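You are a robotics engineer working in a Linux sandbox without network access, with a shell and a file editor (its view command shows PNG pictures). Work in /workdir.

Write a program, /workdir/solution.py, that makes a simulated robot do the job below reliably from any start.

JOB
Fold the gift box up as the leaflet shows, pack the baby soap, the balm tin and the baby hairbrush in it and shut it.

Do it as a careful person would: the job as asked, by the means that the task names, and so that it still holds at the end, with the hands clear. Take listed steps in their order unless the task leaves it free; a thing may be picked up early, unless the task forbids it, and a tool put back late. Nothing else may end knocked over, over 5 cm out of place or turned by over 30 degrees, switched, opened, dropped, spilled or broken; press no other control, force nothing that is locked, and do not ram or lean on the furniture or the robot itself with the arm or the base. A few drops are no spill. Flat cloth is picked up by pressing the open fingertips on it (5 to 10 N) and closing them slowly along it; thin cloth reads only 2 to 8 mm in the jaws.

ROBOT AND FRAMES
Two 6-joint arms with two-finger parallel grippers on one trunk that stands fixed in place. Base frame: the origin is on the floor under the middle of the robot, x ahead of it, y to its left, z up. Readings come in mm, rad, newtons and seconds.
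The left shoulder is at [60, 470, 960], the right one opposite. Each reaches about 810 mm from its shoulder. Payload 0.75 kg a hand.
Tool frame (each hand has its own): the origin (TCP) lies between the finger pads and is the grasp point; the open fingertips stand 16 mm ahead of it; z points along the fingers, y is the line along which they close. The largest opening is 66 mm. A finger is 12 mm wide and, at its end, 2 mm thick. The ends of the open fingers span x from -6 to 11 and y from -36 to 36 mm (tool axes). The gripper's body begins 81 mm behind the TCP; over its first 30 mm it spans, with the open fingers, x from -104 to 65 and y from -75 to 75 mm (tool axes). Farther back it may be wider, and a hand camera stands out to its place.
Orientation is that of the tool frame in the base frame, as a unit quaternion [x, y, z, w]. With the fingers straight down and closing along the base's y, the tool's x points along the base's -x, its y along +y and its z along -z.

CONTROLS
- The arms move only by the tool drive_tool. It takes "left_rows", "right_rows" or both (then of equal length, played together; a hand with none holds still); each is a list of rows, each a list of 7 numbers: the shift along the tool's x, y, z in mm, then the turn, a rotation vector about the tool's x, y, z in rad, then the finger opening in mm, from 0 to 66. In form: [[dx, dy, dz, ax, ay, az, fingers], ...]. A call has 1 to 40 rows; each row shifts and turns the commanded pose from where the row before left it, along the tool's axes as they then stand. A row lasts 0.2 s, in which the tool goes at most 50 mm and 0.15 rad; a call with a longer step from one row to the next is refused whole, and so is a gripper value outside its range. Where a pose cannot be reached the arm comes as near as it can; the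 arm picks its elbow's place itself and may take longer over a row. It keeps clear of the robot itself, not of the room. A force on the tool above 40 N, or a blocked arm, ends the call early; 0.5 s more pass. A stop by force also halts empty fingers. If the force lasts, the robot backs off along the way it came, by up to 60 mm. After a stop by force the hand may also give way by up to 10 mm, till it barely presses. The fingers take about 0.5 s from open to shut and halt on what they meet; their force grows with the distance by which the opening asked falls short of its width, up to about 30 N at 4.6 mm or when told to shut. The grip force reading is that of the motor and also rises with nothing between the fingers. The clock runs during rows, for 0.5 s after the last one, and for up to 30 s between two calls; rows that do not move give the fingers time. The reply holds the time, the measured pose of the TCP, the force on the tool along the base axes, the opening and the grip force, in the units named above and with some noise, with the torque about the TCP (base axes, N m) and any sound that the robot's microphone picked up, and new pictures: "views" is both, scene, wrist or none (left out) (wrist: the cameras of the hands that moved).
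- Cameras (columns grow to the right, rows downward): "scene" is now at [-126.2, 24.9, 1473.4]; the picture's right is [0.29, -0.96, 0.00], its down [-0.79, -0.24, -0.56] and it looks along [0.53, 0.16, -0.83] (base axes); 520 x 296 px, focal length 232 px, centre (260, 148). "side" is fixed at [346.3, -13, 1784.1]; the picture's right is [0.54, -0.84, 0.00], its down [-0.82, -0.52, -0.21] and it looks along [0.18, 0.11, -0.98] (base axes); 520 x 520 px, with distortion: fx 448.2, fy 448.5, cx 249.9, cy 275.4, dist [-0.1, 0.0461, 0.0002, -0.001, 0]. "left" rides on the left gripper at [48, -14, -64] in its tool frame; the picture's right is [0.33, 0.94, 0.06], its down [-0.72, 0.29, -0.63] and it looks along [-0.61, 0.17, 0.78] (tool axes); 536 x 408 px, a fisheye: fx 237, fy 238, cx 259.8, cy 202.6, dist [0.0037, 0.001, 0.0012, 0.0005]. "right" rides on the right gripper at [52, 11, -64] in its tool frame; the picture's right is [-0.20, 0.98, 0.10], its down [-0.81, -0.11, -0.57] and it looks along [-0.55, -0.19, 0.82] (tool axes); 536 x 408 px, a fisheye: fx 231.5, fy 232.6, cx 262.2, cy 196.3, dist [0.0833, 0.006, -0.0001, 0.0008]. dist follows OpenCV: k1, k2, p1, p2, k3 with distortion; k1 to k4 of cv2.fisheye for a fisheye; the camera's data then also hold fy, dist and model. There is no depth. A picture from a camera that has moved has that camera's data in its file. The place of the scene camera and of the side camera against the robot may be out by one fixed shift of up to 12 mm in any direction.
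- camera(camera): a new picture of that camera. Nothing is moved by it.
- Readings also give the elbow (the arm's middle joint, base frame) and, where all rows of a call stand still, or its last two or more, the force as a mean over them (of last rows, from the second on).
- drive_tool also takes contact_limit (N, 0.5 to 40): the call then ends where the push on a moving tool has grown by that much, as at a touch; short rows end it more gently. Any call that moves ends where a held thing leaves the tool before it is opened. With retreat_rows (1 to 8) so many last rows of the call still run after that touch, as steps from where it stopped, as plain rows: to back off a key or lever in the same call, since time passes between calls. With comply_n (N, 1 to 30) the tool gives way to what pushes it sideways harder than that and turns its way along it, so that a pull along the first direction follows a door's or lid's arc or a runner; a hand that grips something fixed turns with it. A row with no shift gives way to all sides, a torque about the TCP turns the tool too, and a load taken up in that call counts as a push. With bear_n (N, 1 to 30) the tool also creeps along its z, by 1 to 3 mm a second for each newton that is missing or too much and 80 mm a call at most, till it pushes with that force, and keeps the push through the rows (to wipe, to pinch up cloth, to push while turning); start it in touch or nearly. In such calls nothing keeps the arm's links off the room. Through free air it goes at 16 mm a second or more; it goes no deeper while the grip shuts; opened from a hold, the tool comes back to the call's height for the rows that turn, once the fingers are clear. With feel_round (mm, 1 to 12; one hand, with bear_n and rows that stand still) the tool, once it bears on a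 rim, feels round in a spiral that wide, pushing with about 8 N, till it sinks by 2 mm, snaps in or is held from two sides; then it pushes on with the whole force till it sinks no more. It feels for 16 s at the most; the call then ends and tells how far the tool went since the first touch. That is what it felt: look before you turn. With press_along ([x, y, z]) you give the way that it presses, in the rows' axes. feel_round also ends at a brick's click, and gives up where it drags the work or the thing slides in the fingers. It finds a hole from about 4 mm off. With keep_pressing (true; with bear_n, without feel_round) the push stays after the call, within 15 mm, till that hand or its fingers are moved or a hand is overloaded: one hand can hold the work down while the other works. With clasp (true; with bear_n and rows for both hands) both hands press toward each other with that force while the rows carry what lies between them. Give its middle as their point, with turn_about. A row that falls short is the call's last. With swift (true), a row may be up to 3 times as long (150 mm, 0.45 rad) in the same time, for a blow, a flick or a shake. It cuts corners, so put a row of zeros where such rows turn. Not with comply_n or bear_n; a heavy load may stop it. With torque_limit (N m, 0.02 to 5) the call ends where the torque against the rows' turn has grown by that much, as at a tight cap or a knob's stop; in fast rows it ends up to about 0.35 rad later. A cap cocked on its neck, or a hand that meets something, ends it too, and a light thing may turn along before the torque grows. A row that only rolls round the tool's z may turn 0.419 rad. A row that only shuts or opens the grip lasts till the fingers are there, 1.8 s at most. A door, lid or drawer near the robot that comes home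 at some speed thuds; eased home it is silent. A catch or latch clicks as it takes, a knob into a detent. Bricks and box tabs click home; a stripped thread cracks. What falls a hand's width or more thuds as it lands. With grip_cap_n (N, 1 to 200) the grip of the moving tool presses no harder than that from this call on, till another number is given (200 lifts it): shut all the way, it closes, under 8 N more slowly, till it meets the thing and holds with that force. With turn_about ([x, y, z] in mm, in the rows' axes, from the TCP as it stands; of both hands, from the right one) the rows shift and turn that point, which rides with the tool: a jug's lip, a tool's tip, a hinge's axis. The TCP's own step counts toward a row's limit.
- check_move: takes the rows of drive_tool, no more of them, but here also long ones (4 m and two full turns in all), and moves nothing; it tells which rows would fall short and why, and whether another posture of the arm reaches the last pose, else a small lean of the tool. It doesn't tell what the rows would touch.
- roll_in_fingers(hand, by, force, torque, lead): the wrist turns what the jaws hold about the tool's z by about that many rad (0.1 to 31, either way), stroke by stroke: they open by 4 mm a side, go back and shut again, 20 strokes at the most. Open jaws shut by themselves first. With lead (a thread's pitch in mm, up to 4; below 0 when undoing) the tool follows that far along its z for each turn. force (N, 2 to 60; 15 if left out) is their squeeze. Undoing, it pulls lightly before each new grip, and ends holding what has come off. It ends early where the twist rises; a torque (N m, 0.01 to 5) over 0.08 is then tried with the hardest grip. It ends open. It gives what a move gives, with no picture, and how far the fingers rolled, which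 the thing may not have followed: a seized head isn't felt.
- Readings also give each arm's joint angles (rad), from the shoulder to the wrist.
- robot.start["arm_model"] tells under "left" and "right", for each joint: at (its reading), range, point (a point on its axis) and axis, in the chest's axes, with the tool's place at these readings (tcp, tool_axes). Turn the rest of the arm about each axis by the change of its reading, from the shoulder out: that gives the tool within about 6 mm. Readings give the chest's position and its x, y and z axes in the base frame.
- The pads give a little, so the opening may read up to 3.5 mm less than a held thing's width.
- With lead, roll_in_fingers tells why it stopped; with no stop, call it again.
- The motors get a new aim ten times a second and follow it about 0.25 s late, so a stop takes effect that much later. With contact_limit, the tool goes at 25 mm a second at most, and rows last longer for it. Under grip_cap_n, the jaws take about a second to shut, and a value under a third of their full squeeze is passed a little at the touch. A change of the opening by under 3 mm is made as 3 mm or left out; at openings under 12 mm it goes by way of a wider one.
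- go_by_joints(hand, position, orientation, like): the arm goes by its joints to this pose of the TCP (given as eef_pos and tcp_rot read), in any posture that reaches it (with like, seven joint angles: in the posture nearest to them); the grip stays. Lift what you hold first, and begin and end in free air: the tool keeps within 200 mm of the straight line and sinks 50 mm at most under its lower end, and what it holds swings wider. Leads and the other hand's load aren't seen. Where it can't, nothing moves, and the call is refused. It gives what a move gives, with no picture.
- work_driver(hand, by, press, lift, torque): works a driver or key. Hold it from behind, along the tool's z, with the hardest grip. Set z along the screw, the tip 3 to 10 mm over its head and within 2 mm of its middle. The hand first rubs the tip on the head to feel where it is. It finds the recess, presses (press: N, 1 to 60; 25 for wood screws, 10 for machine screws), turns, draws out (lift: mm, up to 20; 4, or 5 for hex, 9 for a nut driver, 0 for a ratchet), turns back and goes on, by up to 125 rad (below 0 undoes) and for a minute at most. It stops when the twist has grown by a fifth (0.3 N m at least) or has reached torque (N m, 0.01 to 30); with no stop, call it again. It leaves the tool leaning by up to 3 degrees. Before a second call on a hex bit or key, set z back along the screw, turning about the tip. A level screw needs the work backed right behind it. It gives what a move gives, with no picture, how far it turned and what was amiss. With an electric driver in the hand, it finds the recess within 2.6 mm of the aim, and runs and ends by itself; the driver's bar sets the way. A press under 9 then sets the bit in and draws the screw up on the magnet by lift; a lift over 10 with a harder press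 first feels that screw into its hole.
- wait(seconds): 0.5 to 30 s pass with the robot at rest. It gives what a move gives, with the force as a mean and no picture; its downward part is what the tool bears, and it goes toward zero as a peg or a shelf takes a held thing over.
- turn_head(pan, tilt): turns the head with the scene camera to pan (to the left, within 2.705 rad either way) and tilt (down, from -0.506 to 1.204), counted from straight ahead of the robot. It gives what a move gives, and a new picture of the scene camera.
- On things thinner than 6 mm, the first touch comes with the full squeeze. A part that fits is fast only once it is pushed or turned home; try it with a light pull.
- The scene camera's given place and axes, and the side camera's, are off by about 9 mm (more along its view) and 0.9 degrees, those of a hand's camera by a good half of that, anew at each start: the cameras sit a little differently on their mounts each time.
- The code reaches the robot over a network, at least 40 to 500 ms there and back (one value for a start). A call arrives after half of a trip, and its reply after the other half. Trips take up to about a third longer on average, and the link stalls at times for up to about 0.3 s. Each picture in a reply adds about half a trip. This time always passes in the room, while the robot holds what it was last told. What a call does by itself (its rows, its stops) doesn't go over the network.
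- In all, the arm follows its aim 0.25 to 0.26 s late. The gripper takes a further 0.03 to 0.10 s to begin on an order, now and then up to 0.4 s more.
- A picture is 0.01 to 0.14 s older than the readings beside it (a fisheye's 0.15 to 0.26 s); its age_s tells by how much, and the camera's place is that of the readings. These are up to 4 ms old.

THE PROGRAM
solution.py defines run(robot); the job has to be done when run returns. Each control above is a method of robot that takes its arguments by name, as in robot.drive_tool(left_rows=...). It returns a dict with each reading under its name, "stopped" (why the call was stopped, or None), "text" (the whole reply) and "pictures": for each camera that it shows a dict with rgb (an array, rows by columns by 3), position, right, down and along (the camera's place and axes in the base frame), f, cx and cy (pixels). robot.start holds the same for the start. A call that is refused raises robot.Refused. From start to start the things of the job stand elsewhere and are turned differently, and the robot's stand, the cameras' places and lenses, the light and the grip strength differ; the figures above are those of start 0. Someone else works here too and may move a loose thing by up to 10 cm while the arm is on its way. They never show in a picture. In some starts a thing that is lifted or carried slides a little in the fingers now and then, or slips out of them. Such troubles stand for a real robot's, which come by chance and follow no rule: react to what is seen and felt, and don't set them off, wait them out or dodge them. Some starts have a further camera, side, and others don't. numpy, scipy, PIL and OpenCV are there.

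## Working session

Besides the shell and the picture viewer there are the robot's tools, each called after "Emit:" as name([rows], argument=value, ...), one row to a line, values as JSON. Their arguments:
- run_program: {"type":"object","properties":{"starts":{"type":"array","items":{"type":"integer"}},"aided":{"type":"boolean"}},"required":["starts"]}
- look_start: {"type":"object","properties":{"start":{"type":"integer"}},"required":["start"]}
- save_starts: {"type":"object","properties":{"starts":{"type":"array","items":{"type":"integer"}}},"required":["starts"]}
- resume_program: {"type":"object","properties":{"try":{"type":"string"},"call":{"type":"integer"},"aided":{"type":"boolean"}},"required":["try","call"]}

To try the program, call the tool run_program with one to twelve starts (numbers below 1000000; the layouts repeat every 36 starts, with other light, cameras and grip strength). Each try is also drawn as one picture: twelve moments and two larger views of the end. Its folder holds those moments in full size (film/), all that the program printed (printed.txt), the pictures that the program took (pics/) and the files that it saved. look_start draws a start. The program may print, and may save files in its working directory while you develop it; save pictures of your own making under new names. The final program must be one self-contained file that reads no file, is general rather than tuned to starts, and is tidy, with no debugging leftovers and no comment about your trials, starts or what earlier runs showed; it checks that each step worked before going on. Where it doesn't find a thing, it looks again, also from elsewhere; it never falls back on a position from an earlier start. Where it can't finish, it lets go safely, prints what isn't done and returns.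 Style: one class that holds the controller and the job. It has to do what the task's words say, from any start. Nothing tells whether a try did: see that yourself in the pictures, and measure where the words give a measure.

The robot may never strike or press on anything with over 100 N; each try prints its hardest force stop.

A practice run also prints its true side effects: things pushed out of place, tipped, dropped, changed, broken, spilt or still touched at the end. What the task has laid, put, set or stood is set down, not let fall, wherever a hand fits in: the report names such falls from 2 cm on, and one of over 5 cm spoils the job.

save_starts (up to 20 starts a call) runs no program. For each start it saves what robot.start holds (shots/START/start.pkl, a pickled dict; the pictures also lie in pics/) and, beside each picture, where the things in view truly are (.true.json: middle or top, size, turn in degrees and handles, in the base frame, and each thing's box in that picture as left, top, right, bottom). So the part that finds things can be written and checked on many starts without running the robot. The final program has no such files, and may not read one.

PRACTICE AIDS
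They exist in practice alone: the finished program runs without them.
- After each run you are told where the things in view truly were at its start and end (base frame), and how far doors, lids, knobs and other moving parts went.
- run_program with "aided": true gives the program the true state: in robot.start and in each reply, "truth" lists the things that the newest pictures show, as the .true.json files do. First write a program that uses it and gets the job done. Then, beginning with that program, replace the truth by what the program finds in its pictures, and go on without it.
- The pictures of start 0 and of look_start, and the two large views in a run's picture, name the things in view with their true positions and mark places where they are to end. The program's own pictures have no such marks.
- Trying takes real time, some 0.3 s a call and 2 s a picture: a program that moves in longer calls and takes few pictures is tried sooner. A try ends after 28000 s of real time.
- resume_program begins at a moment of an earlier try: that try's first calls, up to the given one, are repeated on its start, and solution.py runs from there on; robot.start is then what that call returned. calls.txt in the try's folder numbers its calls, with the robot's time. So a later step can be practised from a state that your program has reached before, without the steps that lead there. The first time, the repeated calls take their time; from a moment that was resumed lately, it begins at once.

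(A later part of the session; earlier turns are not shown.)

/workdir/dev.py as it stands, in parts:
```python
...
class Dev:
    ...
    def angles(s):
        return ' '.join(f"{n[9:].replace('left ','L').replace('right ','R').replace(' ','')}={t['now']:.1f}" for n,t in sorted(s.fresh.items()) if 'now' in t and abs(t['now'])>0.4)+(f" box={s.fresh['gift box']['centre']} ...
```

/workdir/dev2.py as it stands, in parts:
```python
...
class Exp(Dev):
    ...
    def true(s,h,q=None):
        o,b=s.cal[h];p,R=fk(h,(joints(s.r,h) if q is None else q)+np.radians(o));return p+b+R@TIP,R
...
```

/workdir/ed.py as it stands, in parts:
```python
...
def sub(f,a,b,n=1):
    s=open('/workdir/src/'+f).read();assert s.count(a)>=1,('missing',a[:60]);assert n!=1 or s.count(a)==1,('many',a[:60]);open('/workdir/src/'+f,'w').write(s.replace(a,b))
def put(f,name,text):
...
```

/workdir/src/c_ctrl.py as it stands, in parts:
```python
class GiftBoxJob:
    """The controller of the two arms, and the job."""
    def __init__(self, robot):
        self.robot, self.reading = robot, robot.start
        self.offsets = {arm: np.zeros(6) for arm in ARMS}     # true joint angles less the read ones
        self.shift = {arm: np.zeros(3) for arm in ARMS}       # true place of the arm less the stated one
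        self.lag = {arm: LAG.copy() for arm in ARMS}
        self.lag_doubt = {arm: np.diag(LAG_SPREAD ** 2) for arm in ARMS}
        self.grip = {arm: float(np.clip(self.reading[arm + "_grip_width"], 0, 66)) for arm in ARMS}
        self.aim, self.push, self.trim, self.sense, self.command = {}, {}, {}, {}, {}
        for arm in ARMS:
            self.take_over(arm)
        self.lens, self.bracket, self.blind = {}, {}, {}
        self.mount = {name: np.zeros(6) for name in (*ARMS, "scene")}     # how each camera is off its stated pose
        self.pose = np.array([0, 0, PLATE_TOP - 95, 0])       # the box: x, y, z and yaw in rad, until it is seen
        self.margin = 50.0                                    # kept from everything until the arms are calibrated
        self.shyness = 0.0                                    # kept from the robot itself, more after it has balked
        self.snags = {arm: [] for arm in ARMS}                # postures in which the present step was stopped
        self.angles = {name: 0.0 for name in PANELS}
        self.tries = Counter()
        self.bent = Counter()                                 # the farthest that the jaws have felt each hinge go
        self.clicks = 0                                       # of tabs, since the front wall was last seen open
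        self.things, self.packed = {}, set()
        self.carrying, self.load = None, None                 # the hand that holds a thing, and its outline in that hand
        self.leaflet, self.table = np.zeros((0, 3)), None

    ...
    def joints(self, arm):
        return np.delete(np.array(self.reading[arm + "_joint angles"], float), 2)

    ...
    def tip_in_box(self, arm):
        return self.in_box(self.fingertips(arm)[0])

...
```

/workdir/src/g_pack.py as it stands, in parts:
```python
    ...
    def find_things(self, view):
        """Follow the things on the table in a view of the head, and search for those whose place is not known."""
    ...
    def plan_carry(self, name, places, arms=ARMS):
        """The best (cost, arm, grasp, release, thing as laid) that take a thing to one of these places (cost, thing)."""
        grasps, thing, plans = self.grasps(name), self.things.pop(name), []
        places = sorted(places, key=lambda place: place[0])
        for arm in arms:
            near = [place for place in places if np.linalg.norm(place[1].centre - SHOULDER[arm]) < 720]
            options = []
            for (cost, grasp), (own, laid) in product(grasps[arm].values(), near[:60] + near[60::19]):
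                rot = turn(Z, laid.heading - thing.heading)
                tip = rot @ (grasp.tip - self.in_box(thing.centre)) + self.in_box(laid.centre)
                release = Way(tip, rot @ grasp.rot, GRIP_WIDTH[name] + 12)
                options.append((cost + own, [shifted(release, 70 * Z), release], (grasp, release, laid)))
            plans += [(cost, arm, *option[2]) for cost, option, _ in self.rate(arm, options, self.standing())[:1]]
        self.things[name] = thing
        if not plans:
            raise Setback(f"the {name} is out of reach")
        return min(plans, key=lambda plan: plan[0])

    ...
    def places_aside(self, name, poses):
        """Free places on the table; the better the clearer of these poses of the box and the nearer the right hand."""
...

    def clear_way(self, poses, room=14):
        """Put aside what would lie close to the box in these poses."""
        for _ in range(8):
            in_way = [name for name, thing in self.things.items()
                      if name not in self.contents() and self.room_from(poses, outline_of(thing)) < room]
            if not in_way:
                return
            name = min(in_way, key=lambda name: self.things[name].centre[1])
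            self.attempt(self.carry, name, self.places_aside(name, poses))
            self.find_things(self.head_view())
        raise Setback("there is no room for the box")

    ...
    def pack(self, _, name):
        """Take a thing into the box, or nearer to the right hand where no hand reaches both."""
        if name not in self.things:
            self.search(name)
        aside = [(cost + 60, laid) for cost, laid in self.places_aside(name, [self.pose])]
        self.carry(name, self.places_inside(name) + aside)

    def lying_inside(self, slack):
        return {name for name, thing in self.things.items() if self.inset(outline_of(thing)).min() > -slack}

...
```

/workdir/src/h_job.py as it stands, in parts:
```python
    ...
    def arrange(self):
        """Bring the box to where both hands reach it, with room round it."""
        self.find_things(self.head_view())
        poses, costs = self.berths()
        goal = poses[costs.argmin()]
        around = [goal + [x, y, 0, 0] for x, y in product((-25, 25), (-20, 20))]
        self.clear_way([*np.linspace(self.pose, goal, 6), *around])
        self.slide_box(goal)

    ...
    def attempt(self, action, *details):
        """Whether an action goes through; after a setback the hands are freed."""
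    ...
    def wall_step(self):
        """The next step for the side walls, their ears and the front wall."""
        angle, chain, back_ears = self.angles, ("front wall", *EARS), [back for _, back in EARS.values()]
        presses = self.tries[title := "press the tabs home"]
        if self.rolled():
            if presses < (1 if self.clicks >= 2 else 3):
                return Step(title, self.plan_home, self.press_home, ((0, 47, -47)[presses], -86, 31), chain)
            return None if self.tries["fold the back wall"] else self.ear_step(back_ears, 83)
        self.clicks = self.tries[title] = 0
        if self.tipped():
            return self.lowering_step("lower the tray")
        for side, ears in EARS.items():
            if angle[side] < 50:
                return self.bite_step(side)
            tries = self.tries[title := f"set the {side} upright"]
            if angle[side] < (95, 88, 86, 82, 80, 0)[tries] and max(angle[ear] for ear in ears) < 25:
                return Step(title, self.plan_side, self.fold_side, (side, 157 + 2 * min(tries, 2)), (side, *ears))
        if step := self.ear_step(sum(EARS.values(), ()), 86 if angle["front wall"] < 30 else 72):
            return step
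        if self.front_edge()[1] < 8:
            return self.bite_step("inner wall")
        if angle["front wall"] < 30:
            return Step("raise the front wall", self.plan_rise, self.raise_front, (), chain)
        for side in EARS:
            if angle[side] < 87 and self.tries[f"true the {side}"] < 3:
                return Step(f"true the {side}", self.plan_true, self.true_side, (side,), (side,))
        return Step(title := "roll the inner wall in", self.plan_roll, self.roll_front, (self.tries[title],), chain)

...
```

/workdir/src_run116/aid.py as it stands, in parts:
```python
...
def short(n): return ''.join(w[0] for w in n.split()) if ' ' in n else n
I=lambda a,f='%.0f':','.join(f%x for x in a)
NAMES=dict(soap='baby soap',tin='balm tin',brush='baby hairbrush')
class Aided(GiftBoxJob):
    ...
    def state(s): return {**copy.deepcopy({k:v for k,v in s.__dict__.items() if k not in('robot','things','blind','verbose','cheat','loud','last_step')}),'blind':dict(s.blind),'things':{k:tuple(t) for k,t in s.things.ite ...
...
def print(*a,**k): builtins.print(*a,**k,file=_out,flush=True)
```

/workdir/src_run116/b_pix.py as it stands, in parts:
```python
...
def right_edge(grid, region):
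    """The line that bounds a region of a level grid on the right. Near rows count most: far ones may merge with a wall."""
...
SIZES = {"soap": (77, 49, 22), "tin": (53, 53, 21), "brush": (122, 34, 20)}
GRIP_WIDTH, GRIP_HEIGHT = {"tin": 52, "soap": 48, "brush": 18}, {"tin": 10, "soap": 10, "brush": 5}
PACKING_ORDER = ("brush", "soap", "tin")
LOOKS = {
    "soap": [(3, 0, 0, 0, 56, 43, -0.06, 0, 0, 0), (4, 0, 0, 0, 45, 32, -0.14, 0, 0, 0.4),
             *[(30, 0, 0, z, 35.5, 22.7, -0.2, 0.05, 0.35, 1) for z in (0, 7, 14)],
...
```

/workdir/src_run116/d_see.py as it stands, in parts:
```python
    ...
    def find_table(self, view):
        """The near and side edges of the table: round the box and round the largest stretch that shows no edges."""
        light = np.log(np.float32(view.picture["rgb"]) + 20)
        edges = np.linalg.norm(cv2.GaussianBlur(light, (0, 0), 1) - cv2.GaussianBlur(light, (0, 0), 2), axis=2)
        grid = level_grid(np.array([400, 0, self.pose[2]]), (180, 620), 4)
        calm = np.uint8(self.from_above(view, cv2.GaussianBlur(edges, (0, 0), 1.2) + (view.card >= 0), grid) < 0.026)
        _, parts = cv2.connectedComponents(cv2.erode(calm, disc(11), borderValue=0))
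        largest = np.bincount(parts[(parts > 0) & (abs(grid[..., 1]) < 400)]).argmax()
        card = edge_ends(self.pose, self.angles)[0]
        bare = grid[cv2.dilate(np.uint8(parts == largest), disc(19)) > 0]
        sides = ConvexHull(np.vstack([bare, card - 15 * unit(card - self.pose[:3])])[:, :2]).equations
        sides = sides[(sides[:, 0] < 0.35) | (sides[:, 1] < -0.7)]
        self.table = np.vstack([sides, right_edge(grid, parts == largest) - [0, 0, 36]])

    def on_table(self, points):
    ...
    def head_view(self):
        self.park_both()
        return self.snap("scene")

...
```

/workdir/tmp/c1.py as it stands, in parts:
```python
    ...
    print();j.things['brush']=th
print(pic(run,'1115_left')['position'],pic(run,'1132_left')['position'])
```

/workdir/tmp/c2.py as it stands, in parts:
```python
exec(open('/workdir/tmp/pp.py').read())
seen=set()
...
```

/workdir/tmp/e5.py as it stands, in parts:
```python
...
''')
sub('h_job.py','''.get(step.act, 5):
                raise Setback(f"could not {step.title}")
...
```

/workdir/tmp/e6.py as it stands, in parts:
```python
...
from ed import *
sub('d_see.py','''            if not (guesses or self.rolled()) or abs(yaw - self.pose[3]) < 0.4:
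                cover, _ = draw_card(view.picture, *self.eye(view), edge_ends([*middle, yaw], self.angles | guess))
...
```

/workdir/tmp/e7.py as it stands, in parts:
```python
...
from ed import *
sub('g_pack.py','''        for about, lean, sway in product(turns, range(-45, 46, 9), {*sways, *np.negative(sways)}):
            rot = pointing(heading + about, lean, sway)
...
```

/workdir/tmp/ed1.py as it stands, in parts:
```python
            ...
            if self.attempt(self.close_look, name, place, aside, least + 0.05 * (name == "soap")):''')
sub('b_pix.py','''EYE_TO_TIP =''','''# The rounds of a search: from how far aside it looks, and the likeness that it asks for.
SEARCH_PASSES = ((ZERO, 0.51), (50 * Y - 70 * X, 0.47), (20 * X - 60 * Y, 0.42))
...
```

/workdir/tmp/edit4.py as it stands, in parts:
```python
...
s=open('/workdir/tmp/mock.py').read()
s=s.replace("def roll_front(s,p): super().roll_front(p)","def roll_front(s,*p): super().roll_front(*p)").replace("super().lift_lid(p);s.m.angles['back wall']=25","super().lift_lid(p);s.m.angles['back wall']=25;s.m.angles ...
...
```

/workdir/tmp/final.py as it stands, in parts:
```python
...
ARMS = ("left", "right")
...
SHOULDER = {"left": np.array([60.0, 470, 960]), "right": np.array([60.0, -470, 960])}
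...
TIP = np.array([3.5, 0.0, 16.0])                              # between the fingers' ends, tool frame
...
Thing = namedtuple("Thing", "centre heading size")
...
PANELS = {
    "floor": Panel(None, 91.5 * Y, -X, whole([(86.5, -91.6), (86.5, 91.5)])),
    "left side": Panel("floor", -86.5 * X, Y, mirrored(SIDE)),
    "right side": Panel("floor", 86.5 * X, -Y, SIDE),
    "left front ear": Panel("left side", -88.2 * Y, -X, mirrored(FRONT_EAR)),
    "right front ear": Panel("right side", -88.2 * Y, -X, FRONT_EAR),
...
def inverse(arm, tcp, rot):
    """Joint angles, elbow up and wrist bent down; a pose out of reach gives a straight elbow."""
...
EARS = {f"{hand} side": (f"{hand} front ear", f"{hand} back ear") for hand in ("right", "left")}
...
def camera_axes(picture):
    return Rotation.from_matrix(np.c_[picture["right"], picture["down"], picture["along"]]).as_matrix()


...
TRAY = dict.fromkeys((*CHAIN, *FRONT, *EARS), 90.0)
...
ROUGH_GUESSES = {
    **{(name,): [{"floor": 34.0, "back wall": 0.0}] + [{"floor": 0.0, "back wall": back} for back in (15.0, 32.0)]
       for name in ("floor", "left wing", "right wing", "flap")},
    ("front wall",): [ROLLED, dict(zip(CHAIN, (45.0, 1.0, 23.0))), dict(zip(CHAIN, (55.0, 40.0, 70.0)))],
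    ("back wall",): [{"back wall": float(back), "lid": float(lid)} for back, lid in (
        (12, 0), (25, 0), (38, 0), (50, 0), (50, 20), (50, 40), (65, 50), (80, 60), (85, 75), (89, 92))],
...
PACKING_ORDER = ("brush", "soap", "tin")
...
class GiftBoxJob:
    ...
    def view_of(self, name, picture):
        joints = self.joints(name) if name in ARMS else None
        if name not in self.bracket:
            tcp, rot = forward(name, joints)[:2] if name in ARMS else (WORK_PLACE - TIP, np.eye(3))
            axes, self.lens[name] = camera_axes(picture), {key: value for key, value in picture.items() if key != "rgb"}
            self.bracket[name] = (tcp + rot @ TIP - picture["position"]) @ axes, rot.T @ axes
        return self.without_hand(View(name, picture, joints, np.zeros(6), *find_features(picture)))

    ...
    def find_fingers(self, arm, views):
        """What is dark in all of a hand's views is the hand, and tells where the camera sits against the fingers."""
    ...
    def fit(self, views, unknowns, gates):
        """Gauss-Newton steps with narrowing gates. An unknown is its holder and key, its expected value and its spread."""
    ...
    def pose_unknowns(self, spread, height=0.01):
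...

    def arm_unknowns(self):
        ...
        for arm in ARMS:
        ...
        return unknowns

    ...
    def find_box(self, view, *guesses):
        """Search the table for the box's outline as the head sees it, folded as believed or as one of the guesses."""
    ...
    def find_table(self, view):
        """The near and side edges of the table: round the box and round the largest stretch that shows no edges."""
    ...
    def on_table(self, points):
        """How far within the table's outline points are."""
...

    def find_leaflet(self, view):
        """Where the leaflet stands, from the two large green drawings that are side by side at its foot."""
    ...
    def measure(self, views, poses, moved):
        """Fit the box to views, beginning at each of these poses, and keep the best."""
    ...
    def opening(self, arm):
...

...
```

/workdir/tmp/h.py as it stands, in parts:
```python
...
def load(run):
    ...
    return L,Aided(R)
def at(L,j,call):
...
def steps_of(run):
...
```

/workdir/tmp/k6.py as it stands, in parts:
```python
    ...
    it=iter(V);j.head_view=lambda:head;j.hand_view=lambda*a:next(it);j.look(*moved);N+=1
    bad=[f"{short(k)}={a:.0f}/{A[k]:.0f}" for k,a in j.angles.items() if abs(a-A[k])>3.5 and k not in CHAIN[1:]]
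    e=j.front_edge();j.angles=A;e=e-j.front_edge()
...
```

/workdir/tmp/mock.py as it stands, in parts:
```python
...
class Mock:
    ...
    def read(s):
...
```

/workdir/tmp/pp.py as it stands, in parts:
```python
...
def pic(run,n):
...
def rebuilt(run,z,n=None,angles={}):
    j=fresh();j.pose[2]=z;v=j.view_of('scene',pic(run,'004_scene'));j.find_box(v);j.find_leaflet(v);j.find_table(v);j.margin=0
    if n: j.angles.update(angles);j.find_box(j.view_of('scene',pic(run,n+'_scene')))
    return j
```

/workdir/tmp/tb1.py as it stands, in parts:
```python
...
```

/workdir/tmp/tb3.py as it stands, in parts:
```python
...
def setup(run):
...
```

```bash
cd /workdir; export OMP_NUM_THREADS=1; cat > tmp/e1.py <<'E'
import sys;sys.path.insert(0,'/workdir')
from ed import *
sub('d_see.py','''        sides = sides[(sides[:, 0] < 0.35) | (sides[:, 1] < -0.7)]
        self.table = np.vstack([sides, right_edge(grid, parts == largest) - [0, 0, 36]])
''','''        edge = right_edge(grid, parts == largest) - [0, 0, 36]
        round_the_corner = (sides[:, 1] < -0.7) & (sides[:, :2] @ edge[:2] < 0.3)
        self.table = np.vstack([sides[(sides[:, 0] < 0.35) | round_the_corner], edge])
''')
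sub('h_job.py','''        self.clear_way([*np.linspace(self.pose, goal, 6), *around])
''','''        poses = [*np.linspace(self.pose, goal, 6), *around]
        self.clear_way(poses)
        for name in SIZES:                                    # later the box would bar the way from one hand to the other
            if np.linalg.norm(self.things[name].centre - SHOULDER["right"]) > FARTHEST:
                self.put_aside(name, poses)
                self.clear_way(poses)
''')
sub('g_pack.py','''            name = min(in_way, key=lambda name: self.things[name].centre[1])
            self.attempt(self.carry, name, self.places_aside(name, poses))
            self.find_things(self.head_view())
''','''            self.put_aside(min(in_way, key=lambda name: self.things[name].centre[1]), poses)
''')
sub('g_pack.py','''    def clear_way(self''','''    def put_aside(self, name, poses):
        self.attempt(self.carry, name, self.places_aside(name, poses))
        self.find_things(self.head_view())

    def clear_way(self''')
sub('g_pack.py','SHOULDER[arm]) < 720]','SHOULDER[arm]) < FARTHEST]')
sub('b_pix.py','''PACKING_ORDER = ("brush", "soap", "tin")
''','''PACKING_ORDER = ("brush", "soap", "tin")
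FARTHEST = 720.0                                              # from a shoulder, for a good grip on a thing
''')
E
python tmp/e1.py; sh mk2.sh x.py; ls shots | tr '\n' ' '; ls shots/5/pics; head -c 700 shots/5/pics/000_scene.true.json
```

```text
0 1 10 1000 1001 1002 11 12 13 14 15 16 17 18 19 2 20 21 22 23 24 25 26 27 28 29 3 30 31 32 33 34 35 36 37 38 39 4 5 50001 50002 6 7 72 8 9 000_left.json
000_left.png
000_left.true.json
000_right.json
000_right.png
000_right.true.json
000_scene.json
000_scene.png
000_scene.true.json
000_side.json
000_side.png
000_side.true.json
{"time_s": 0.0, "things": [{"name": "gift box", "centre": [298.0, 101.0, 736.0], "size": [173.0, 183.0, 3.0], "yaw": 25.0, "tilt": 0, "foot_top_z": [734.0, 737.0], "box": [168, 122, 238, 172]}, {"name": "baby soap", "centre": [567.0, -121.0, 745.0], "size": [71.0, 46.0, 21.0], "yaw": 147.0, "tilt": 0, "foot_top_z": [734.0, 755.0], "box": [244, 75, 261, 94]}, {"name": "gift box inside", "top": [297.0, 102.0, 737.0], "size": [146.0, 146.0], "yaw": 25.0}, {"name": "balm tin", "centre": [562.0, -212.0, 745.0], "size": [50.0, 50.0, 22.0], "yaw": -131.0, "tilt": 0, "foot_top_z": [734.0, 756.0], "box": [269, 76, 281, 89]}, {"name": "baby hairbrush", "centre": [603.0, 46.0, 744.0], "size": [122.0, 3
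```

```bash
cd /workdir; export OMP_NUM_THREADS=1; cat > tmp/ar.py <<'E'
exec(open('/workdir/tmp/tb3.py').read().split("if __name__=='__main__':\n    by")[0])
def true_things(k):
    D={}
    for f in glob.glob(f'shots/{k}/pics/*.true.json'): D.update({t['name']:t for t in json.load(open(f))['things']})
    return D
A=TRAY|{'left back ear':90,'right back ear':90,'back wall':37.,'left wing':95.,'right wing':95.,'flap':63.}
for k in map(int,sys.argv[1:]):
    runs=[r for r in T if int(r.split('start')[1])%36==k]
    run=max(runs,key=lambda r:-setup(r)[0].on_table(np.array([450,-600,0.])))
    j,v=setup(run);j.margin=0;D=true_things(k);out=[]
    if any(NAMES[n] not in D for n in SIZES): print(k,'missing');continue
    j.things={n:Thing(np.r_[D[NAMES[n]]['centre'][:2],j.pose[2]+9],D[NAMES[n]]['yaw']*(n!='tin'),np.array(SIZES[n])) for n in SIZES}
    def carry(name,places):
        cost,arm,grasp,release,laid=j.plan_carry(name,places);j.things[name]=laid;out.append(f"{name[0]}{arm[0]}({I(laid.centre[:2])}){cost:.0f}")
    j.carry=carry;j.find_things=lambda v:0;j.head_view=lambda:0;j.let_go=lambda:0
    def sb(goal,*a): j.pose=goal.copy();out.append('BOX '+I(goal*[1,1,0,57.3]))
    j.slide_box=sb
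    try:
        j.arrange();j.angles.update(A)
        for n in PACKING_ORDER:
            for _ in range(3):
                j.pack(0,n)
                if n in j.lying_inside(5): j.packed.add(n);break
    except Setback as e: out.append('FAIL '+str(e))
    print(k,run,*out)
E
(python tmp/ar.py 5 25 31 15 8 11 21 2 28 29 0 1 3 4 6 7 9 10 > tmp/o1.txt 2>&1 &  python tmp/ar.py 12 13 14 16 17 18 19 20 22 23 24 26 27 30 32 33 34 35 > tmp/o2.txt 2>&1; wait); cat tmp/o1.txt tmp/o2.txt | cut -c1-260
```

```text
5 114_start293 tr(550,-370)4 sr(630,-310)9 bl(530,-10)61 br(690,-210)28 BOX 430,-60,0,30 br(453,-93)12 sr(447,-9)4 tr(375,-45)2
25 102_start169 br(370,-250)8 sr(630,-210)10 tr(630,-110)26 BOX 415,20,0,0 br(411,-20)7 sr(451,56)7 tr(375,56)12
31 114_start319 sr(390,-270)6 tr(290,-290)6 br(590,-230)22 BOX 400,20,0,0 br(352,24)6 sr(436,0)5 tr(404,68)18
15 108_start231 tr(650,-210)9 sr(330,-250)11 bl(350,-130)53 br(450,-250)16 BOX 415,20,0,0 br(367,24)7 sr(451,0)5 tr(415,68)20
8 108_start224 tr(310,-290)5 sr(410,-270)6 br(630,-210)10 BOX 415,20,0,0 br(367,24)10 sr(451,0)5 tr(415,68)20
11 113_start263 tr(290,-290)5 sr(390,-270)6 bl(350,-130)49 br(530,-270)7 BOX 415,20,0,0 br(411,-20)6 sr(451,56)6 tr(375,60)5
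21 107_start237 sr(390,-290)3 tr(490,-290)5 br(610,-250)23 BOX 415,20,0,0 br(367,24)8 sr(451,0)5 tr(423,68)19
2 103_start182 sr(650,-250)8 br(630,-130)23 tr(530,-290)15 BOX 385,-40,0,15 br(374,15)12 sr(366,-78)4 tr(425,-34)12
28 108_start244 sr(410,-290)2 br(550,-290)7 tr(310,-290)3 BOX 400,20,0,0 br(396,-20)6 sr(440,56)5 tr(360,64)3
29 108_start245 sr(390,-290)2 br(530,-290)4 tr(290,-290)5 BOX 415,20,0,0 br(367,24)7 sr(451,0)5 tr(419,68)20
0 107_start216 br(410,-350)0 sr(490,-370)8 tr(590,-350)5 BOX 475,0,0,0 br(471,-40)10 sr(447,44)9 tr(515,8)21
1 115_start289 br(410,-350)1 sr(530,-310)6 tr(410,-270)6 BOX 445,20,0,0 br(441,76)11 sr(481,0)5 tr(405,0)4
3 113_start255 tr(410,-370)0 BOX 400,-20,0,-15 br(386,-58)5 sr(448,4)4 tr(382,35)3
4 102_start148 br(390,-370)0 tr(470,-330)2 sr(530,-410)4 BOX 400,0,0,-15 br(386,-38)5 sr(371,45)4 tr(447,37)3
6 108_start222 tr(390,-370)0 sr(490,-350)2 br(390,-450)17 BOX 460,-20,0,0 br(456,36)7 sr(432,-52)3 tr(500,-16)15
7 113_start259 br(410,-370)0 tr(470,-310)2 sr(550,-370)6 BOX 415,20,0,0 br(411,-20)8 sr(379,56)7 tr(447,68)7
9 113_start261 br(410,-370)1 BOX 415,20,0,0 br(367,24)6 sr(451,0)5 tr(415,68)20
10 113_start262 sr(390,-370)0 br(490,-370)13 tr(290,-330)3 BOX 430,-20,0,0 br(426,-60)5 sr(470,16)4 tr(390,20)4
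12 097_start84 br(410,-350)0 sr(530,-310)4 tr(310,-290)3 BOX 400,20,0,0 br(396,-20)6 sr(440,56)5 tr(368,64)3
13 114_start301 br(410,-370)0 sr(390,-290)7 tr(510,-310)4 BOX 445,20,0,0 br(441,-20)11 sr(417,64)9 tr(485,32)18
14 097_start86 sr(410,-350)0 tr(350,-430)2 br(470,-410)2 BOX 415,20,0,0 br(411,-20)7 sr(451,56)7 tr(375,68)6
16 113_start268 sr(410,-370)0 BOX 415,20,0,0 br(367,24)9 sr(451,0)5 tr(423,68)21
17 107_start233 tr(390,-350)0 br(470,-370)2 sr(310,-310)4 BOX 400,20,0,0 br(352,24)6 sr(436,0)6 tr(404,68)19
18 114_start306 tr(430,-310)2 sr(530,-310)3 br(650,-270)10 BOX 415,20,0,0 br(367,24)8 sr(451,0)5 tr(423,68)19
19 107_start235 br(390,-370)2 sr(470,-310)2 tr(510,-410)3 BOX 430,0,0,0 br(426,-40)7 sr(470,36)6 tr(394,44)3
20 113_start272 tr(390,-310)1 sr(490,-310)3 br(630,-270)12 BOX 415,20,0,0 br(411,-20)6 sr(451,56)7 tr(383,68)4
22 114_start310 br(390,-370)0 sr(490,-330)2 BOX 415,20,0,0 br(411,-20)7 sr(451,56)7 tr(375,60)5
23 107_start239 br(390,-370)0 sr(470,-310)2 tr(310,-410)4 BOX 415,20,0,0 br(411,-20)6 sr(451,56)6 tr(375,60)5
24 107_start240 sr(410,-370)0 tr(330,-310)2 br(490,-330)9 BOX 415,20,0,0 br(411,-20)6 sr(451,56)7 tr(383,68)4
26 114_start314 br(390,-370)0 sr(470,-310)2 BOX 415,20,0,0 br(411,-20)6 sr(451,56)7 tr(375,60)7
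27 113_start279 sr(390,-330)1 tr(490,-330)2 bl(330,-130)58 br(590,-310)5 BOX 415,20,0,0 br(367,24)7 sr(451,0)5 tr(415,60)20
30 108_start246 br(410,-330)1 tr(290,-310)3 sr(550,-310)8 BOX 415,20,0,0 br(411,-20)6 sr(451,56)7 tr(375,60)5
32 108_start248 sr(390,-370)0 tr(450,-310)2 BOX 415,20,0,0 br(367,24)9 sr(455,0)7 tr(419,68)16
33 113_start285 sr(410,-370)0 br(330,-350)3 tr(490,-310)4 BOX 415,20,0,0 br(367,24)9 sr(451,0)5 tr(423,68)19
34 099_start142 tr(390,-350)0 sr(490,-350)2 br(390,-270)21 BOX 415,20,0,0 br(411,-20)7 sr(451,56)7 tr(379,64)5
35 108_start251 tr(390,-370)0 BOX 415,20,0,0 br(463,32)13 sr(387,-12)3 tr(383,68)5
```

Emit:
save_starts(starts=[335])

```text
shots/335: start.pkl, pics/000_scene.true.json, pics/000_right.true.json, pics/000_left.true.json, pics/000_side.true.json
```

```bash
cd /workdir; export OMP_NUM_THREADS=1; cat x.py x2.py; cat > tmp/rb.py <<'E'
exec(open('/workdir/tmp/pp.py').read())
import os
def names(run): return sorted((os.path.basename(f)[:-4] for f in glob.glob(f'/workdir/runs/{run}/pics/*.png')),key=lambda n:int(n.split('_')[0]))
def view(j,run,n):
    p,name=pic(run,n),n.split('_')[1]
    if name in ARMS:
        ahead,turned=j.bracket[name];axes=camera_axes(p);rot=axes@turned.T;tip=p['position']+axes@ahead
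        j.reading=dict(j.reading);j.reading[name+'_joint angles']=np.insert(inverse(name,tip-rot@TIP,rot),2,0)
    return j.view_of(name,p)
def recal(run):
    class R: start=pickle.load(open(f"/workdir/shots/{run.split('start')[1]}/start.pkl",'rb'));Refused=Exception
    j=Aided(R);N=names(run)[:]
    for a in ARMS: j.view_of(a,R.start['pictures'][a])
    v0=view(j,run,'004_scene');j.find_box(v0)
    kinds=''.join(n.split('_')[1][0] for n in N)
    for c in (4,8):
        i=kinds.index('s'+'l'*c+'r'*c+'s');views=[view(j,run,N[i])];j.find_box(views[0])
        for k,a in enumerate(ARMS):
            own=[view(j,run,n) for n in N[i+1+k*c:i+1+(k+1)*c]];j.find_fingers(a,own);views+=map(j.without_hand,own)
        j.fit(views, j.pose_unknowns(30, 30) + j.arm_unknowns(), (80, 70, 60, 45, 30, 20, 12, 8, 5, 3, 3))
        print(j.pose,[np.degrees(j.offsets[a]) for a in ARMS],j.shift)
        if c==4: j.find_leaflet(v0);j.find_table(v0);j.margin=0
    return j
E
cat > tmp/c3.py <<'E'
exec(open('/workdir/tmp/rb.py').read())
run='116_start335';j=recal(run);N=names(run)
j.angles.update({n:88. for n in PANELS if 'side' in n or 'ear' in n})
chain=("front wall", *EARS);S={}
for n,moved in (('607',('inner wall',)),('629',('inner wall',)),('660',chain),('676',('right side',)),('693',('left side',)),('709',('left side',)),('741',chain),('803',chain),('833',chain),('865',chain),('894',chain),('952',chain)):
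    i=N.index(n+'_scene');V=[view(j,run,m) for m in N[i:i+3]];j.was=j.pose.copy();before=j.pose.copy()
    j.find_box(V[0],*ROUGH_GUESSES.get(moved[:1],()));GiftBoxJob.measure(j,V,[before,j.pose.copy()],moved)
    print(n,j.pose,*[f'{short(k)}={a:.0f}' for k,a in j.angles.items() if abs(a)>1]);S[n]=j.state()
pickle.dump(S,open('tmp/s335.pkl','wb'))
E
python tmp/c3.py; for d in runs/11[35]_start*; do grep -h "inner wall\|raise the\|true the" $d/out.txt | sed 's/^[0-9]* //; s/ [0-9]* look//; s/ the inner wall in//; s/ the front wall//; s/inner wall/iw/' | tr '\n' '|' | cut -c1-330; echo; done
```

```text
def run(robot):
    j=Aided(robot)
    try:
        j.work()
    except Exception:
        import traceback;print(traceback.format_exc()[-600:])
    j.save()
def run(robot):
    j=None
    for run_,call in RESUMES if robot.start.get('clock',1)>0 else ():
        L=pickle.load(open(f'/workdir/runs/{run_}/log.pkl','rb'));t=[e['r'] for e in L[:call+1] if 'left_eef_pos' in e['r']][-1];del L
        if all(np.abs(np.subtract(t[a+'_eef_pos'],robot.start[a+'_eef_pos'])).max()<3 for a in ARMS): j=Aided(robot,(run_,call));break
    try:
        if j: body(j,run_,call)
        else: j=Aided(robot);j.work()
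    except Exception:
        import traceback;print(traceback.format_exc()[-600:])
    j.save()
RESUMES=[('108_start251',768),('108_start251',819)]
def body(j,run_,call):
    j.last_step=('fold the right wing',1)
    if call==819: j.look('floor','wall top')
    j.fold_and_pack()
[391.7  325.56 745.69   0.52] [array([-1.28, -0.34, -0.12,  1.34,  1.17,  1.51]), array([-1.53, -0.33, -0.05,  5.01, -1.05, -0.36])] {'left': array([ 3.11,  1.05, -0.32]), 'right': array([ 2.81, -2.29,  0.23])}
[405.79  15.12 746.4    0.07] [array([-0.96, -0.52, -0.18,  1.37,  1.3 ,  1.96]), array([-1.27, -0.36,  0.11,  4.96, -1.05, -0.14])] {'left': array([ 0.86,  1.69, -2.23]), 'right': array([ 4.95, -2.66,  2.16])}
607 [411.15  26.6  746.4    0.1 ] ls=80 rs=77 lfe=95 rfe=90 lbe=94 rbe=89
629 [412.25  25.71 746.4    0.1 ] ls=77 rs=75 lfe=96 rfe=95 lbe=94 rbe=89 iw=10
660 [413.4   29.37 746.4    0.13] ls=78 rs=75 lfe=96 rfe=95 lbe=93 rbe=90 fw=44 wt=-6 iw=25
676 [419.41  30.06 746.4    0.12] ls=77 rs=91 lfe=96 rfe=95 lbe=94 rbe=89 fw=46 wt=-7 iw=22
693 [417.82  30.71 746.4    0.12] ls=85 rs=90 lfe=96 rfe=95 lbe=96 rbe=90 fw=46 wt=-7 iw=23
709 [414.23  31.34 746.4    0.13] ls=90 rs=90 lfe=95 rfe=94 lbe=96 rbe=90 fw=45 wt=-7 iw=24
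741 [416.23  30.57 746.4    0.14] ls=94 rs=91 lfe=88 rfe=90 lbe=92 rbe=90 fw=55 wt=22 iw=51
803 [418.63  31.39 746.4    0.16] ls=93 rs=90 lfe=89 rfe=89 lbe=91 rbe=91 fw=52 wt=32 iw=78
833 [422.78  35.3  746.4    0.19] ls=93 rs=90 lfe=89 rfe=89 lbe=91 rbe=91 fw=52 wt=33 iw=76
865 [423.78  36.76 746.4    0.2 ] ls=93 rs=90 lfe=89 rfe=90 lbe=91 rbe=91 fw=53 wt=35 iw=74
894 [427.53  38.22 746.4    0.23] ls=93 rs=90 lfe=90 rfe=91 lbe=91 rbe=91 fw=54 wt=35 iw=74
952 [431.34  37.86 746.4    0.27] ls=93 rs=90 lfe=91 rfe=92 lbe=91 rbe=91 fw=53 wt=39 iw=72
iw 6 right: d(-2,-0,0,2) iw=8|iw 5 right: lfe=86 iw=15|raise 2 right: lfe=93 fw=47 wt=-3|true the right side 0 left: rs=82 lbe=93|true the right side 0 left: d(5,0,-0,-0) rs=92|true the left side 0 left: d(-8,0,-0,-0) ls=90 lfe=93|roll 7 right: lfe=90 rfe=90 fw=89|

iw 6 right: Setback: stopped in row 8 (right hand): the force on the tool passed its limit at 40 N |iw 6 right: iw=15|raise 1 right: d(4,5,0,2) fw=43 wt=-5 iw=27|true the right side 0 left: rs=85|true the right side 0 left: rs=90|true the left side 0 left: ls=84 lbe=87|true the left side 0 left: d(-6,2,-0,0) ls=91|roll 4 right: 

iw 8 right: iw=10|iw 9 right: d(1,5,0,1) iw=21|raise 1 right: fw=48 wt=-5 iw=30|true the right side 0 left: rs=92 lbe=93|true the left side 0 left: d(-5,0,-0,0) ls=90 lbe=87|roll 6 right: ls=93 lfe=90 rfe=90 lbe=83 fw=89|

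iw 11 right: iw=10|iw 12 right: lfe=90 iw=18|raise 1 right: lfe=95 fw=47 wt=-6 iw=29|true the right side 0 left: rs=85|true the right side 0 left: rs=90|true the left side 0 left: d(-7,-0,-0,-0) ls=93|roll 7 right: lfe=90 fw=89|

iw 6 right: iw=11|raise 1 right: d(3,1,0,1) fw=45 wt=-4|true the right side 0 left: d(7,1,-0,0) ls=84 rs=90|true the left side 0 left: d(-5,1,-0,0) ls=93|roll 5 right: fw=90|

iw 9 right: lfe=87 iw=13|raise 1 right: lfe=91 lbe=89 fw=45 wt=-4 iw=27|true the right side 0 left: d(8,3,-0,0) rs=92 lbe=92|true the left side 0 left: d(-10,-0,-0,-0) ls=92|roll 8 right: fw=90|

iw 13 right: d(2,4,0,0) iw=15|raise 1 right: fw=46 wt=-8 iw=28|true the right side 0 left: d(8,-1,-0,-0) rs=90|true the left side 0 left: d(-9,3,-0,-0) ls=91|roll 7 right: fw=89|

iw 9 right: iw=10|raise 1 right: fw=46 wt=-6|true the right side 0 left: d(6,0,0,-0) rs=92|true the left side 0 left: d(-6,1,-0,0) ls=92|roll 5 right: lfe=90 rfe=90 fw=89|

iw 5 right: d(-6,3,0,3) ls=91 iw=11|raise 1 right: d(5,1,0,2) fw=42 wt=-6 iw=27|true the right side 0 left: d(6,2,-0,-0) ls=91 rs=91 lbe=91|roll 5 right: d(4,-1,-0,1) fw=90|

iw 8 right: iw=10|raise 1 right: fw=44 wt=-4|true the right side 0 left: d(6,2,0,-1) rs=91|true the left side 0 left: d(-5,0,-0,0) ls=90|roll 7 right: fw=90|


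iw 8 right: iw=8|iw 7 right: d(-3,2,0,2) ls=90 iw=12|raise 0 right: ls=94 fw=46 wt=-7 iw=29|true the right side 0 left: d(6,1,0,-0) rs=92|roll 6 right: lfe=90 rfe=90 fw=90|

iw 8 right: ls=77/72 rfe=92 iw=10|iw 8 right: d(0,3,0,0) ls=77/72 iw=16|raise 1 right: ls=76/72 lbe=89/92 fw=44 wt=-6/1 iw=32/20|true the right side 0 left: d(7,1,0,-1) rs=93 lbe=92 wt=-9/1 iw=28/20|true the left side 0 left: d(-6,0,-0,0) ls=90 lbe=85 wt=-8/1 iw=30/20|roll 8 right: lfe=90 fw=89 wt=90/76 iw=90/102|

iw 14 right: d(3,4,0,1) iw=13|raise 1 right: d(4,4,0,2) fw=46/44 wt=-5/1 iw=20/16|true the right side 0 left: d(4,-1,0,-0) rs=94/92 fw=49/43 wt=-7/1 iw=16|true the left side 0 left: d(-8,3,0,-0) ls=90 lbe=86 fw=47/43 wt=-5/1|roll 8 right: rfe=90 fw=88 wt=91/76 iw=90/103|

iw 5 right: iw=10|raise 1 right: ls=80/77 lbe=88/92 fw=44 wt=-5/1 iw=25/16|true the right side 0 left: d(5,3,-0,0) rs=91 wt=-6/1 iw=22/16|true the left side 0 left: d(-5,-0,-0,-0) ls=91 wt=-7/1 iw=22/16|roll 4 right: Setback: a finger is caught|

iw 7 right: d(1,5,0,1) rfe=92 iw=13|raise 1 right: fw=46 wt=-5/1 iw=29/23|true the right side 1 left: d(9,3,0,1) rs=91 wt=-5/1 iw=29/23|true the left side 0 left: d(-10,1,-0,0) ls=91 lbe=89 wt=-5/1 iw=27/23|roll 6 right: fw=89 wt=90/78 iw=90/101|


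iw 6 right: ls=78 lbe=89/93 iw=9|iw 5 right: lbe=88/93 iw=18|raise 2 right: ls=79/76 fw=46 wt=-3/1 iw=26/21|true the right side 0 left: d(7,1,-0,-0) rs=90 wt=-4/1 iw=24/21|true the left side 0 left: d(-7,0,-0,0) ls=92 wt=-5/1|roll 5 right: ls=95/91 lbe=89/93 fw=90 wt=90/77 iw=90/102|

iw 5 right: lbe=87/91 iw=13|raise 4 right: ls=82/78 lbe=88/91 fw=45 wt=-5/1 iw=27/18|true the right side 0 left: d(7,2,-0,0) rs=93 lfe=95/91 wt=-6/1 iw=25/18|true the left side 0 left: d(-7,1,-0,0) ls=91 lfe=91 wt=-8/1 iw=23/18|roll 7 right: fw=91 wt=87/78 iw=90/101|

iw 8 right: iw=10|raise 1 right: d(4,3,0,1) fw=43 wt=-5/1 iw=22/16|true the right side 0 left: rs=84 wt=-5/1 iw=21/16|true the right side 0 left: d(5,-0,-0,-0) rs=91 wt=-4/1 iw=20/16|true the left side 0 left: ls=87 lbe=83 wt=-4/1 iw=21/16|roll 3 right: ls=92/90 fw=90 wt=90/73 iw=90/105|

iw 9 right: rs=74 iw=11|raise 0 right: d(3,3,0,1) ls=81/77 lbe=88/91 fw=45 wt=-7/1 iw=25/14|true the right side 0 left: d(6,1,0,-0) rs=91 wt=-9/1 iw=22/14|true the left side 0 left: d(-8,0,-0,0) ls=89 wt=-8/1 iw=20/14|roll 7 right: d(-0,-4,-0,2) rfe=90 fw=90 wt=90/78 iw=90/101|

iw 6 right: iw=9|iw 5 right: d(1,3,0,1) iw=17|raise 1 right: d(4,5,-0,3) fw=43 wt=-4/1 iw=31/23|true the right side 0 left: d(6,1,-0,-0) rs=93 wt=-5/1 iw=29/23|true the left side 0 left: d(-10,3,-0,-0) ls=91 wt=-4/1 iw=29/23|roll 4 right: fw=89 wt=90/76 iw=90/103|

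iw 9 right: iw=11|raise 1 right: fw=45 wt=-6/1 iw=25/16|true the right side 0 left: rs=93 wt=-8/1 iw=22/16|true the left side 0 left: ls=87 fw=48/44 wt=-7/1 iw=20/16|true the left side 0 left: d(-4,1,0,0) ls=90 wt=-6/1 iw=20/16|roll 7 right: lfe=90 fw=90 wt=90/77 iw=90/102|

iw 11 right: ls=81/77 iw=13|raise 2 right: ls=82/77 fw=46 wt=-3/1 iw=27/20|true the right side 0 left: d(7,2,0,-0) ls=81/77 rs=93 wt=-4/1 iw=24/20|true the left side 0 left: d(-9,0,-0,0) ls=93 fw=51/46 wt=-6/1|roll 7 right: ls=95/91 lfe=90 rfe=90 fw=89 wt=90/78 iw=90/101|
```

```bash
cd /workdir; export OMP_NUM_THREADS=1; awk 'NR>=666 && NR<=716 || NR>=759 && NR<=905 {printf "%s:%.1f%s ",$1,$2-p,($4=="camera"?"C":$4=="wait"?"w":"")} {p=$2}' runs/116_start335/calls.txt; echo; cat > tmp/c4.py <<'E'
exec(open('/workdir/tmp/h.py').read())
import os
for run in sorted(os.listdir('runs')):
    if run[:3] not in ('113','115','108','107') : continue
    st=[s for s in steps_of(run) if s[1].startswith('roll')]
    if not st: continue
    L,j=load(run)
    for call,_,cost,arm in st:
        c0=max(e['call'] for e in L[:call] if 'call' in e);at(L,j,c0);rows=[]
        for n in range(c0+1,call):
            r=L[n]['r']
            if 'left_force' not in r: continue
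            j.reading=r;t=j.tip_in_box(arm)
            if j.opening(arm)<25 and rows: break
            if t[2]<90 and 26<j.opening(arm)<50: rows.append(np.linalg.norm(r[arm+'_force']))
        print(run,I(rows[-13:]))
E
python tmp/c4.py
```

```text
666:0.3C 667:4.7 668:1.9 669:1.4 670:1.8 671:1.7 672:3.4 673:1.9 674:1.4 675:3.1 676:1.8 677:1.8 678:1.9 679:1.6 680:1.7 681:1.7 682:1.8 683:1.9 684:1.9 685:2.6 686:1.8 687:2.3 688:2.2 689:4.2 690:3.7 691:1.4w 692:0.3C 693:6.1 694:1.4w 695:0.3C 696:7.7 697:1.4w 698:0.4C 699:25.2 700:3.7 701:1.8 702:1.5 703:1.4 704:1.8 705:1.7 706:3.5 707:1.8 708:1.4 709:2.4 710:1.7 711:1.6 712:1.6 713:1.8 714:1.7 715:1.6 716:1.9 759:0.3C 760:23.7 761:3.9 762:1.8 763:1.8 764:1.7 765:3.4 766:1.9 767:2.4 768:1.7 769:1.6 770:1.6 771:1.9 772:1.6 773:1.7 774:1.8 775:1.8 776:2.6 777:1.9 778:2.2 779:2.3 780:4.0 781:3.9 782:1.3w 783:0.3C 784:6.0 785:1.5 786:1.3w 787:0.3C 788:7.6 789:1.3w 790:0.3C 791:21.5 792:3.9 793:1.8 794:1.8 795:1.8 796:3.5 797:1.8 798:1.4 799:2.5 800:1.6 801:1.6 802:1.6 803:1.9 804:1.6 805:1.7 806:1.8 807:1.8 808:2.7 809:1.8 810:2.2 811:2.3 812:4.1 813:3.9 814:1.3w 815:0.3C 816:5.8 817:1.3w 818:0.3C 819:2.5 820:1.3w 821:0.3C 822:20.7 823:1.9 824:1.8 825:1.6 826:3.5 827:1.8 828:2.4 829:1.7 830:1.6 831:1.7 832:1.8 833:1.6 834:1.7 835:1.8 836:1.8 837:2.7 838:1.8 839:2.3 840:2.3 841:4.0 842:3.9 843:1.3w 844:0.3C 845:5.7 846:1.3w 847:0.3C 848:2.5 849:1.3w 850:0.3C 851:21.5 852:1.9 853:2.0 854:1.7 855:3.6 856:1.8 857:1.5 858:2.4 859:1.7 860:1.6 861:1.6 862:1.9 863:1.5 864:1.6 865:1.9 866:2.3 867:1.8 868:1.7 869:1.6 870:1.5 871:2.4 872:1.8 873:1.8 874:1.9 875:2.0 876:1.9 877:1.8 878:1.8 879:1.9 880:2.8 881:2.9 882:2.8 883:2.8 884:2.9 885:2.8 886:2.9 887:2.8 888:2.8 889:2.8 890:2.9 891:2.8 892:2.8 893:2.8 894:2.9 895:2.2 896:2.3 897:3.0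 898:4.5 899:3.8 900:1.4w 901:0.3C 902:5.9 903:1.3w 904:0.4C 905:2.4 
107_start216 3,1,4,4,8,12,10,8,6,4,3,5,7
107_start218 3,2,2,4,7,11,12,7,10,4,7,6,7
107_start220 3,4,4,4,8,13,11,6,4,5,4,5,6
107_start221 6,5,5,6,8,11,5,5,3,4,4,5,2
107_start228 4,3,4,4,7,12,12,7,5,6,5,5,3
107_start228 27
107_start233 3,2,4,5,9,12,11,8,4,5,3,3,6
107_start234 2,3,4,5,8,12,10,8,10,3,6,4,8
107_start235 4,4,3,6,10,11,11,7,5,6,3,4,5
107_start237 4,4,3,9,12,10,9,7,4,3,5,5,10
107_start238 3,4,5,10,12,10,6,4,5,5,5,3,6
107_start239 1,1,2,4,3,4,5,8,13,9,9,15
107_start239 5,4,4,4,4,6,9,10,5,4,7,4,7
107_start240 3,3,3,3,8,11,11,8,8,4,8,5,8
108_start222 3,3,4,3,7,11,10,8,5,4,4,2,1
108_start224 3,3,5,9,13,10,8,6,6,6,4,2,5
108_start231 4,3,3,3,9,13,9,8,4,5,4,5,4
108_start241 3,5,4,8,13,8,7,5,4,5,5,3,6
108_start242 4,5,8,14,10,7,6,7,7,3,8,4,4
108_start244 3,4,4,6,11,10,8,5,4,5,5,3,9
108_start245 3,3,3,4,8,14,10,8,5,5,5,3,6
108_start246 3,2,4,4,8,13,12,7,8,5,4,4,8
108_start247 3,2,3,5,9,12,10,8,6,5,4,3,7
108_start248 3,3,4,4,6,12,10,8,4,5,4,5,3
108_start250 2,4,5,5,7,13,11,7,6,5,5,2,4
108_start251 3,3,2,3,10,13,9,7,4,5,5,3,5
113_start253 3,3,5,4,10,14,13,7,6,4,3,11,10
113_start255 4,3,4,6,11,11,6,7,3,4,2,1,2
113_start259 4,4,5,9,14,10,10,5,4,4,7,3,3
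113_start261 4,4,5,7,13,10,8,5,4,3,3,1,3
113_start262 3,1,3,4,7,12,10,8,5,5,4,3,7
113_start263 4,3,3,4,7,12,11,7,5,5,5,5,5
113_start265 3,3,4,4,8,12,13,8,10,5,7,4,10
113_start266 3,3,4,5,8,14,11,8,6,4,6,3,5
113_start268 3,2,5,8,11,11,8,7,3,4,3,4,6
113_start272 4,5,4,8,13,9,6,6,4,5,4,3,5
113_start285 3,3,4,5,8,14,10,7,7,5,6,4,8
115_start288 3,3,3,5,8,11,11,8,5,4,5,3,3
115_start289 3,3,3,5,7,12,11,9,9,3,5,5,2
115_start290 3,3,4,7,12,11,7,10,6,5,6,2,4
115_start292 3,3,4,5,9,13,11,8,5,5,3,2,6
115_start298 4,3,4,3,9,14,14,9,8,4,5,3,5
115_start299 3,2,3,3,8,11,12,7,5,4,6,3,2
115_start301 3,3,3,4,8,12,10,10,10,3,3,5,5
115_start313 3,3,4,4,9,12,12,8,8,6,5,5,10
115_start315 3,2,3,5,7,12,10,6,5,4,5,2,7
115_start316 3,4,4,5,8,11,10,8,6,5,6,5,6
115_start322 4,4,3,8,11,11,7,5,5,6,2,6,7
```

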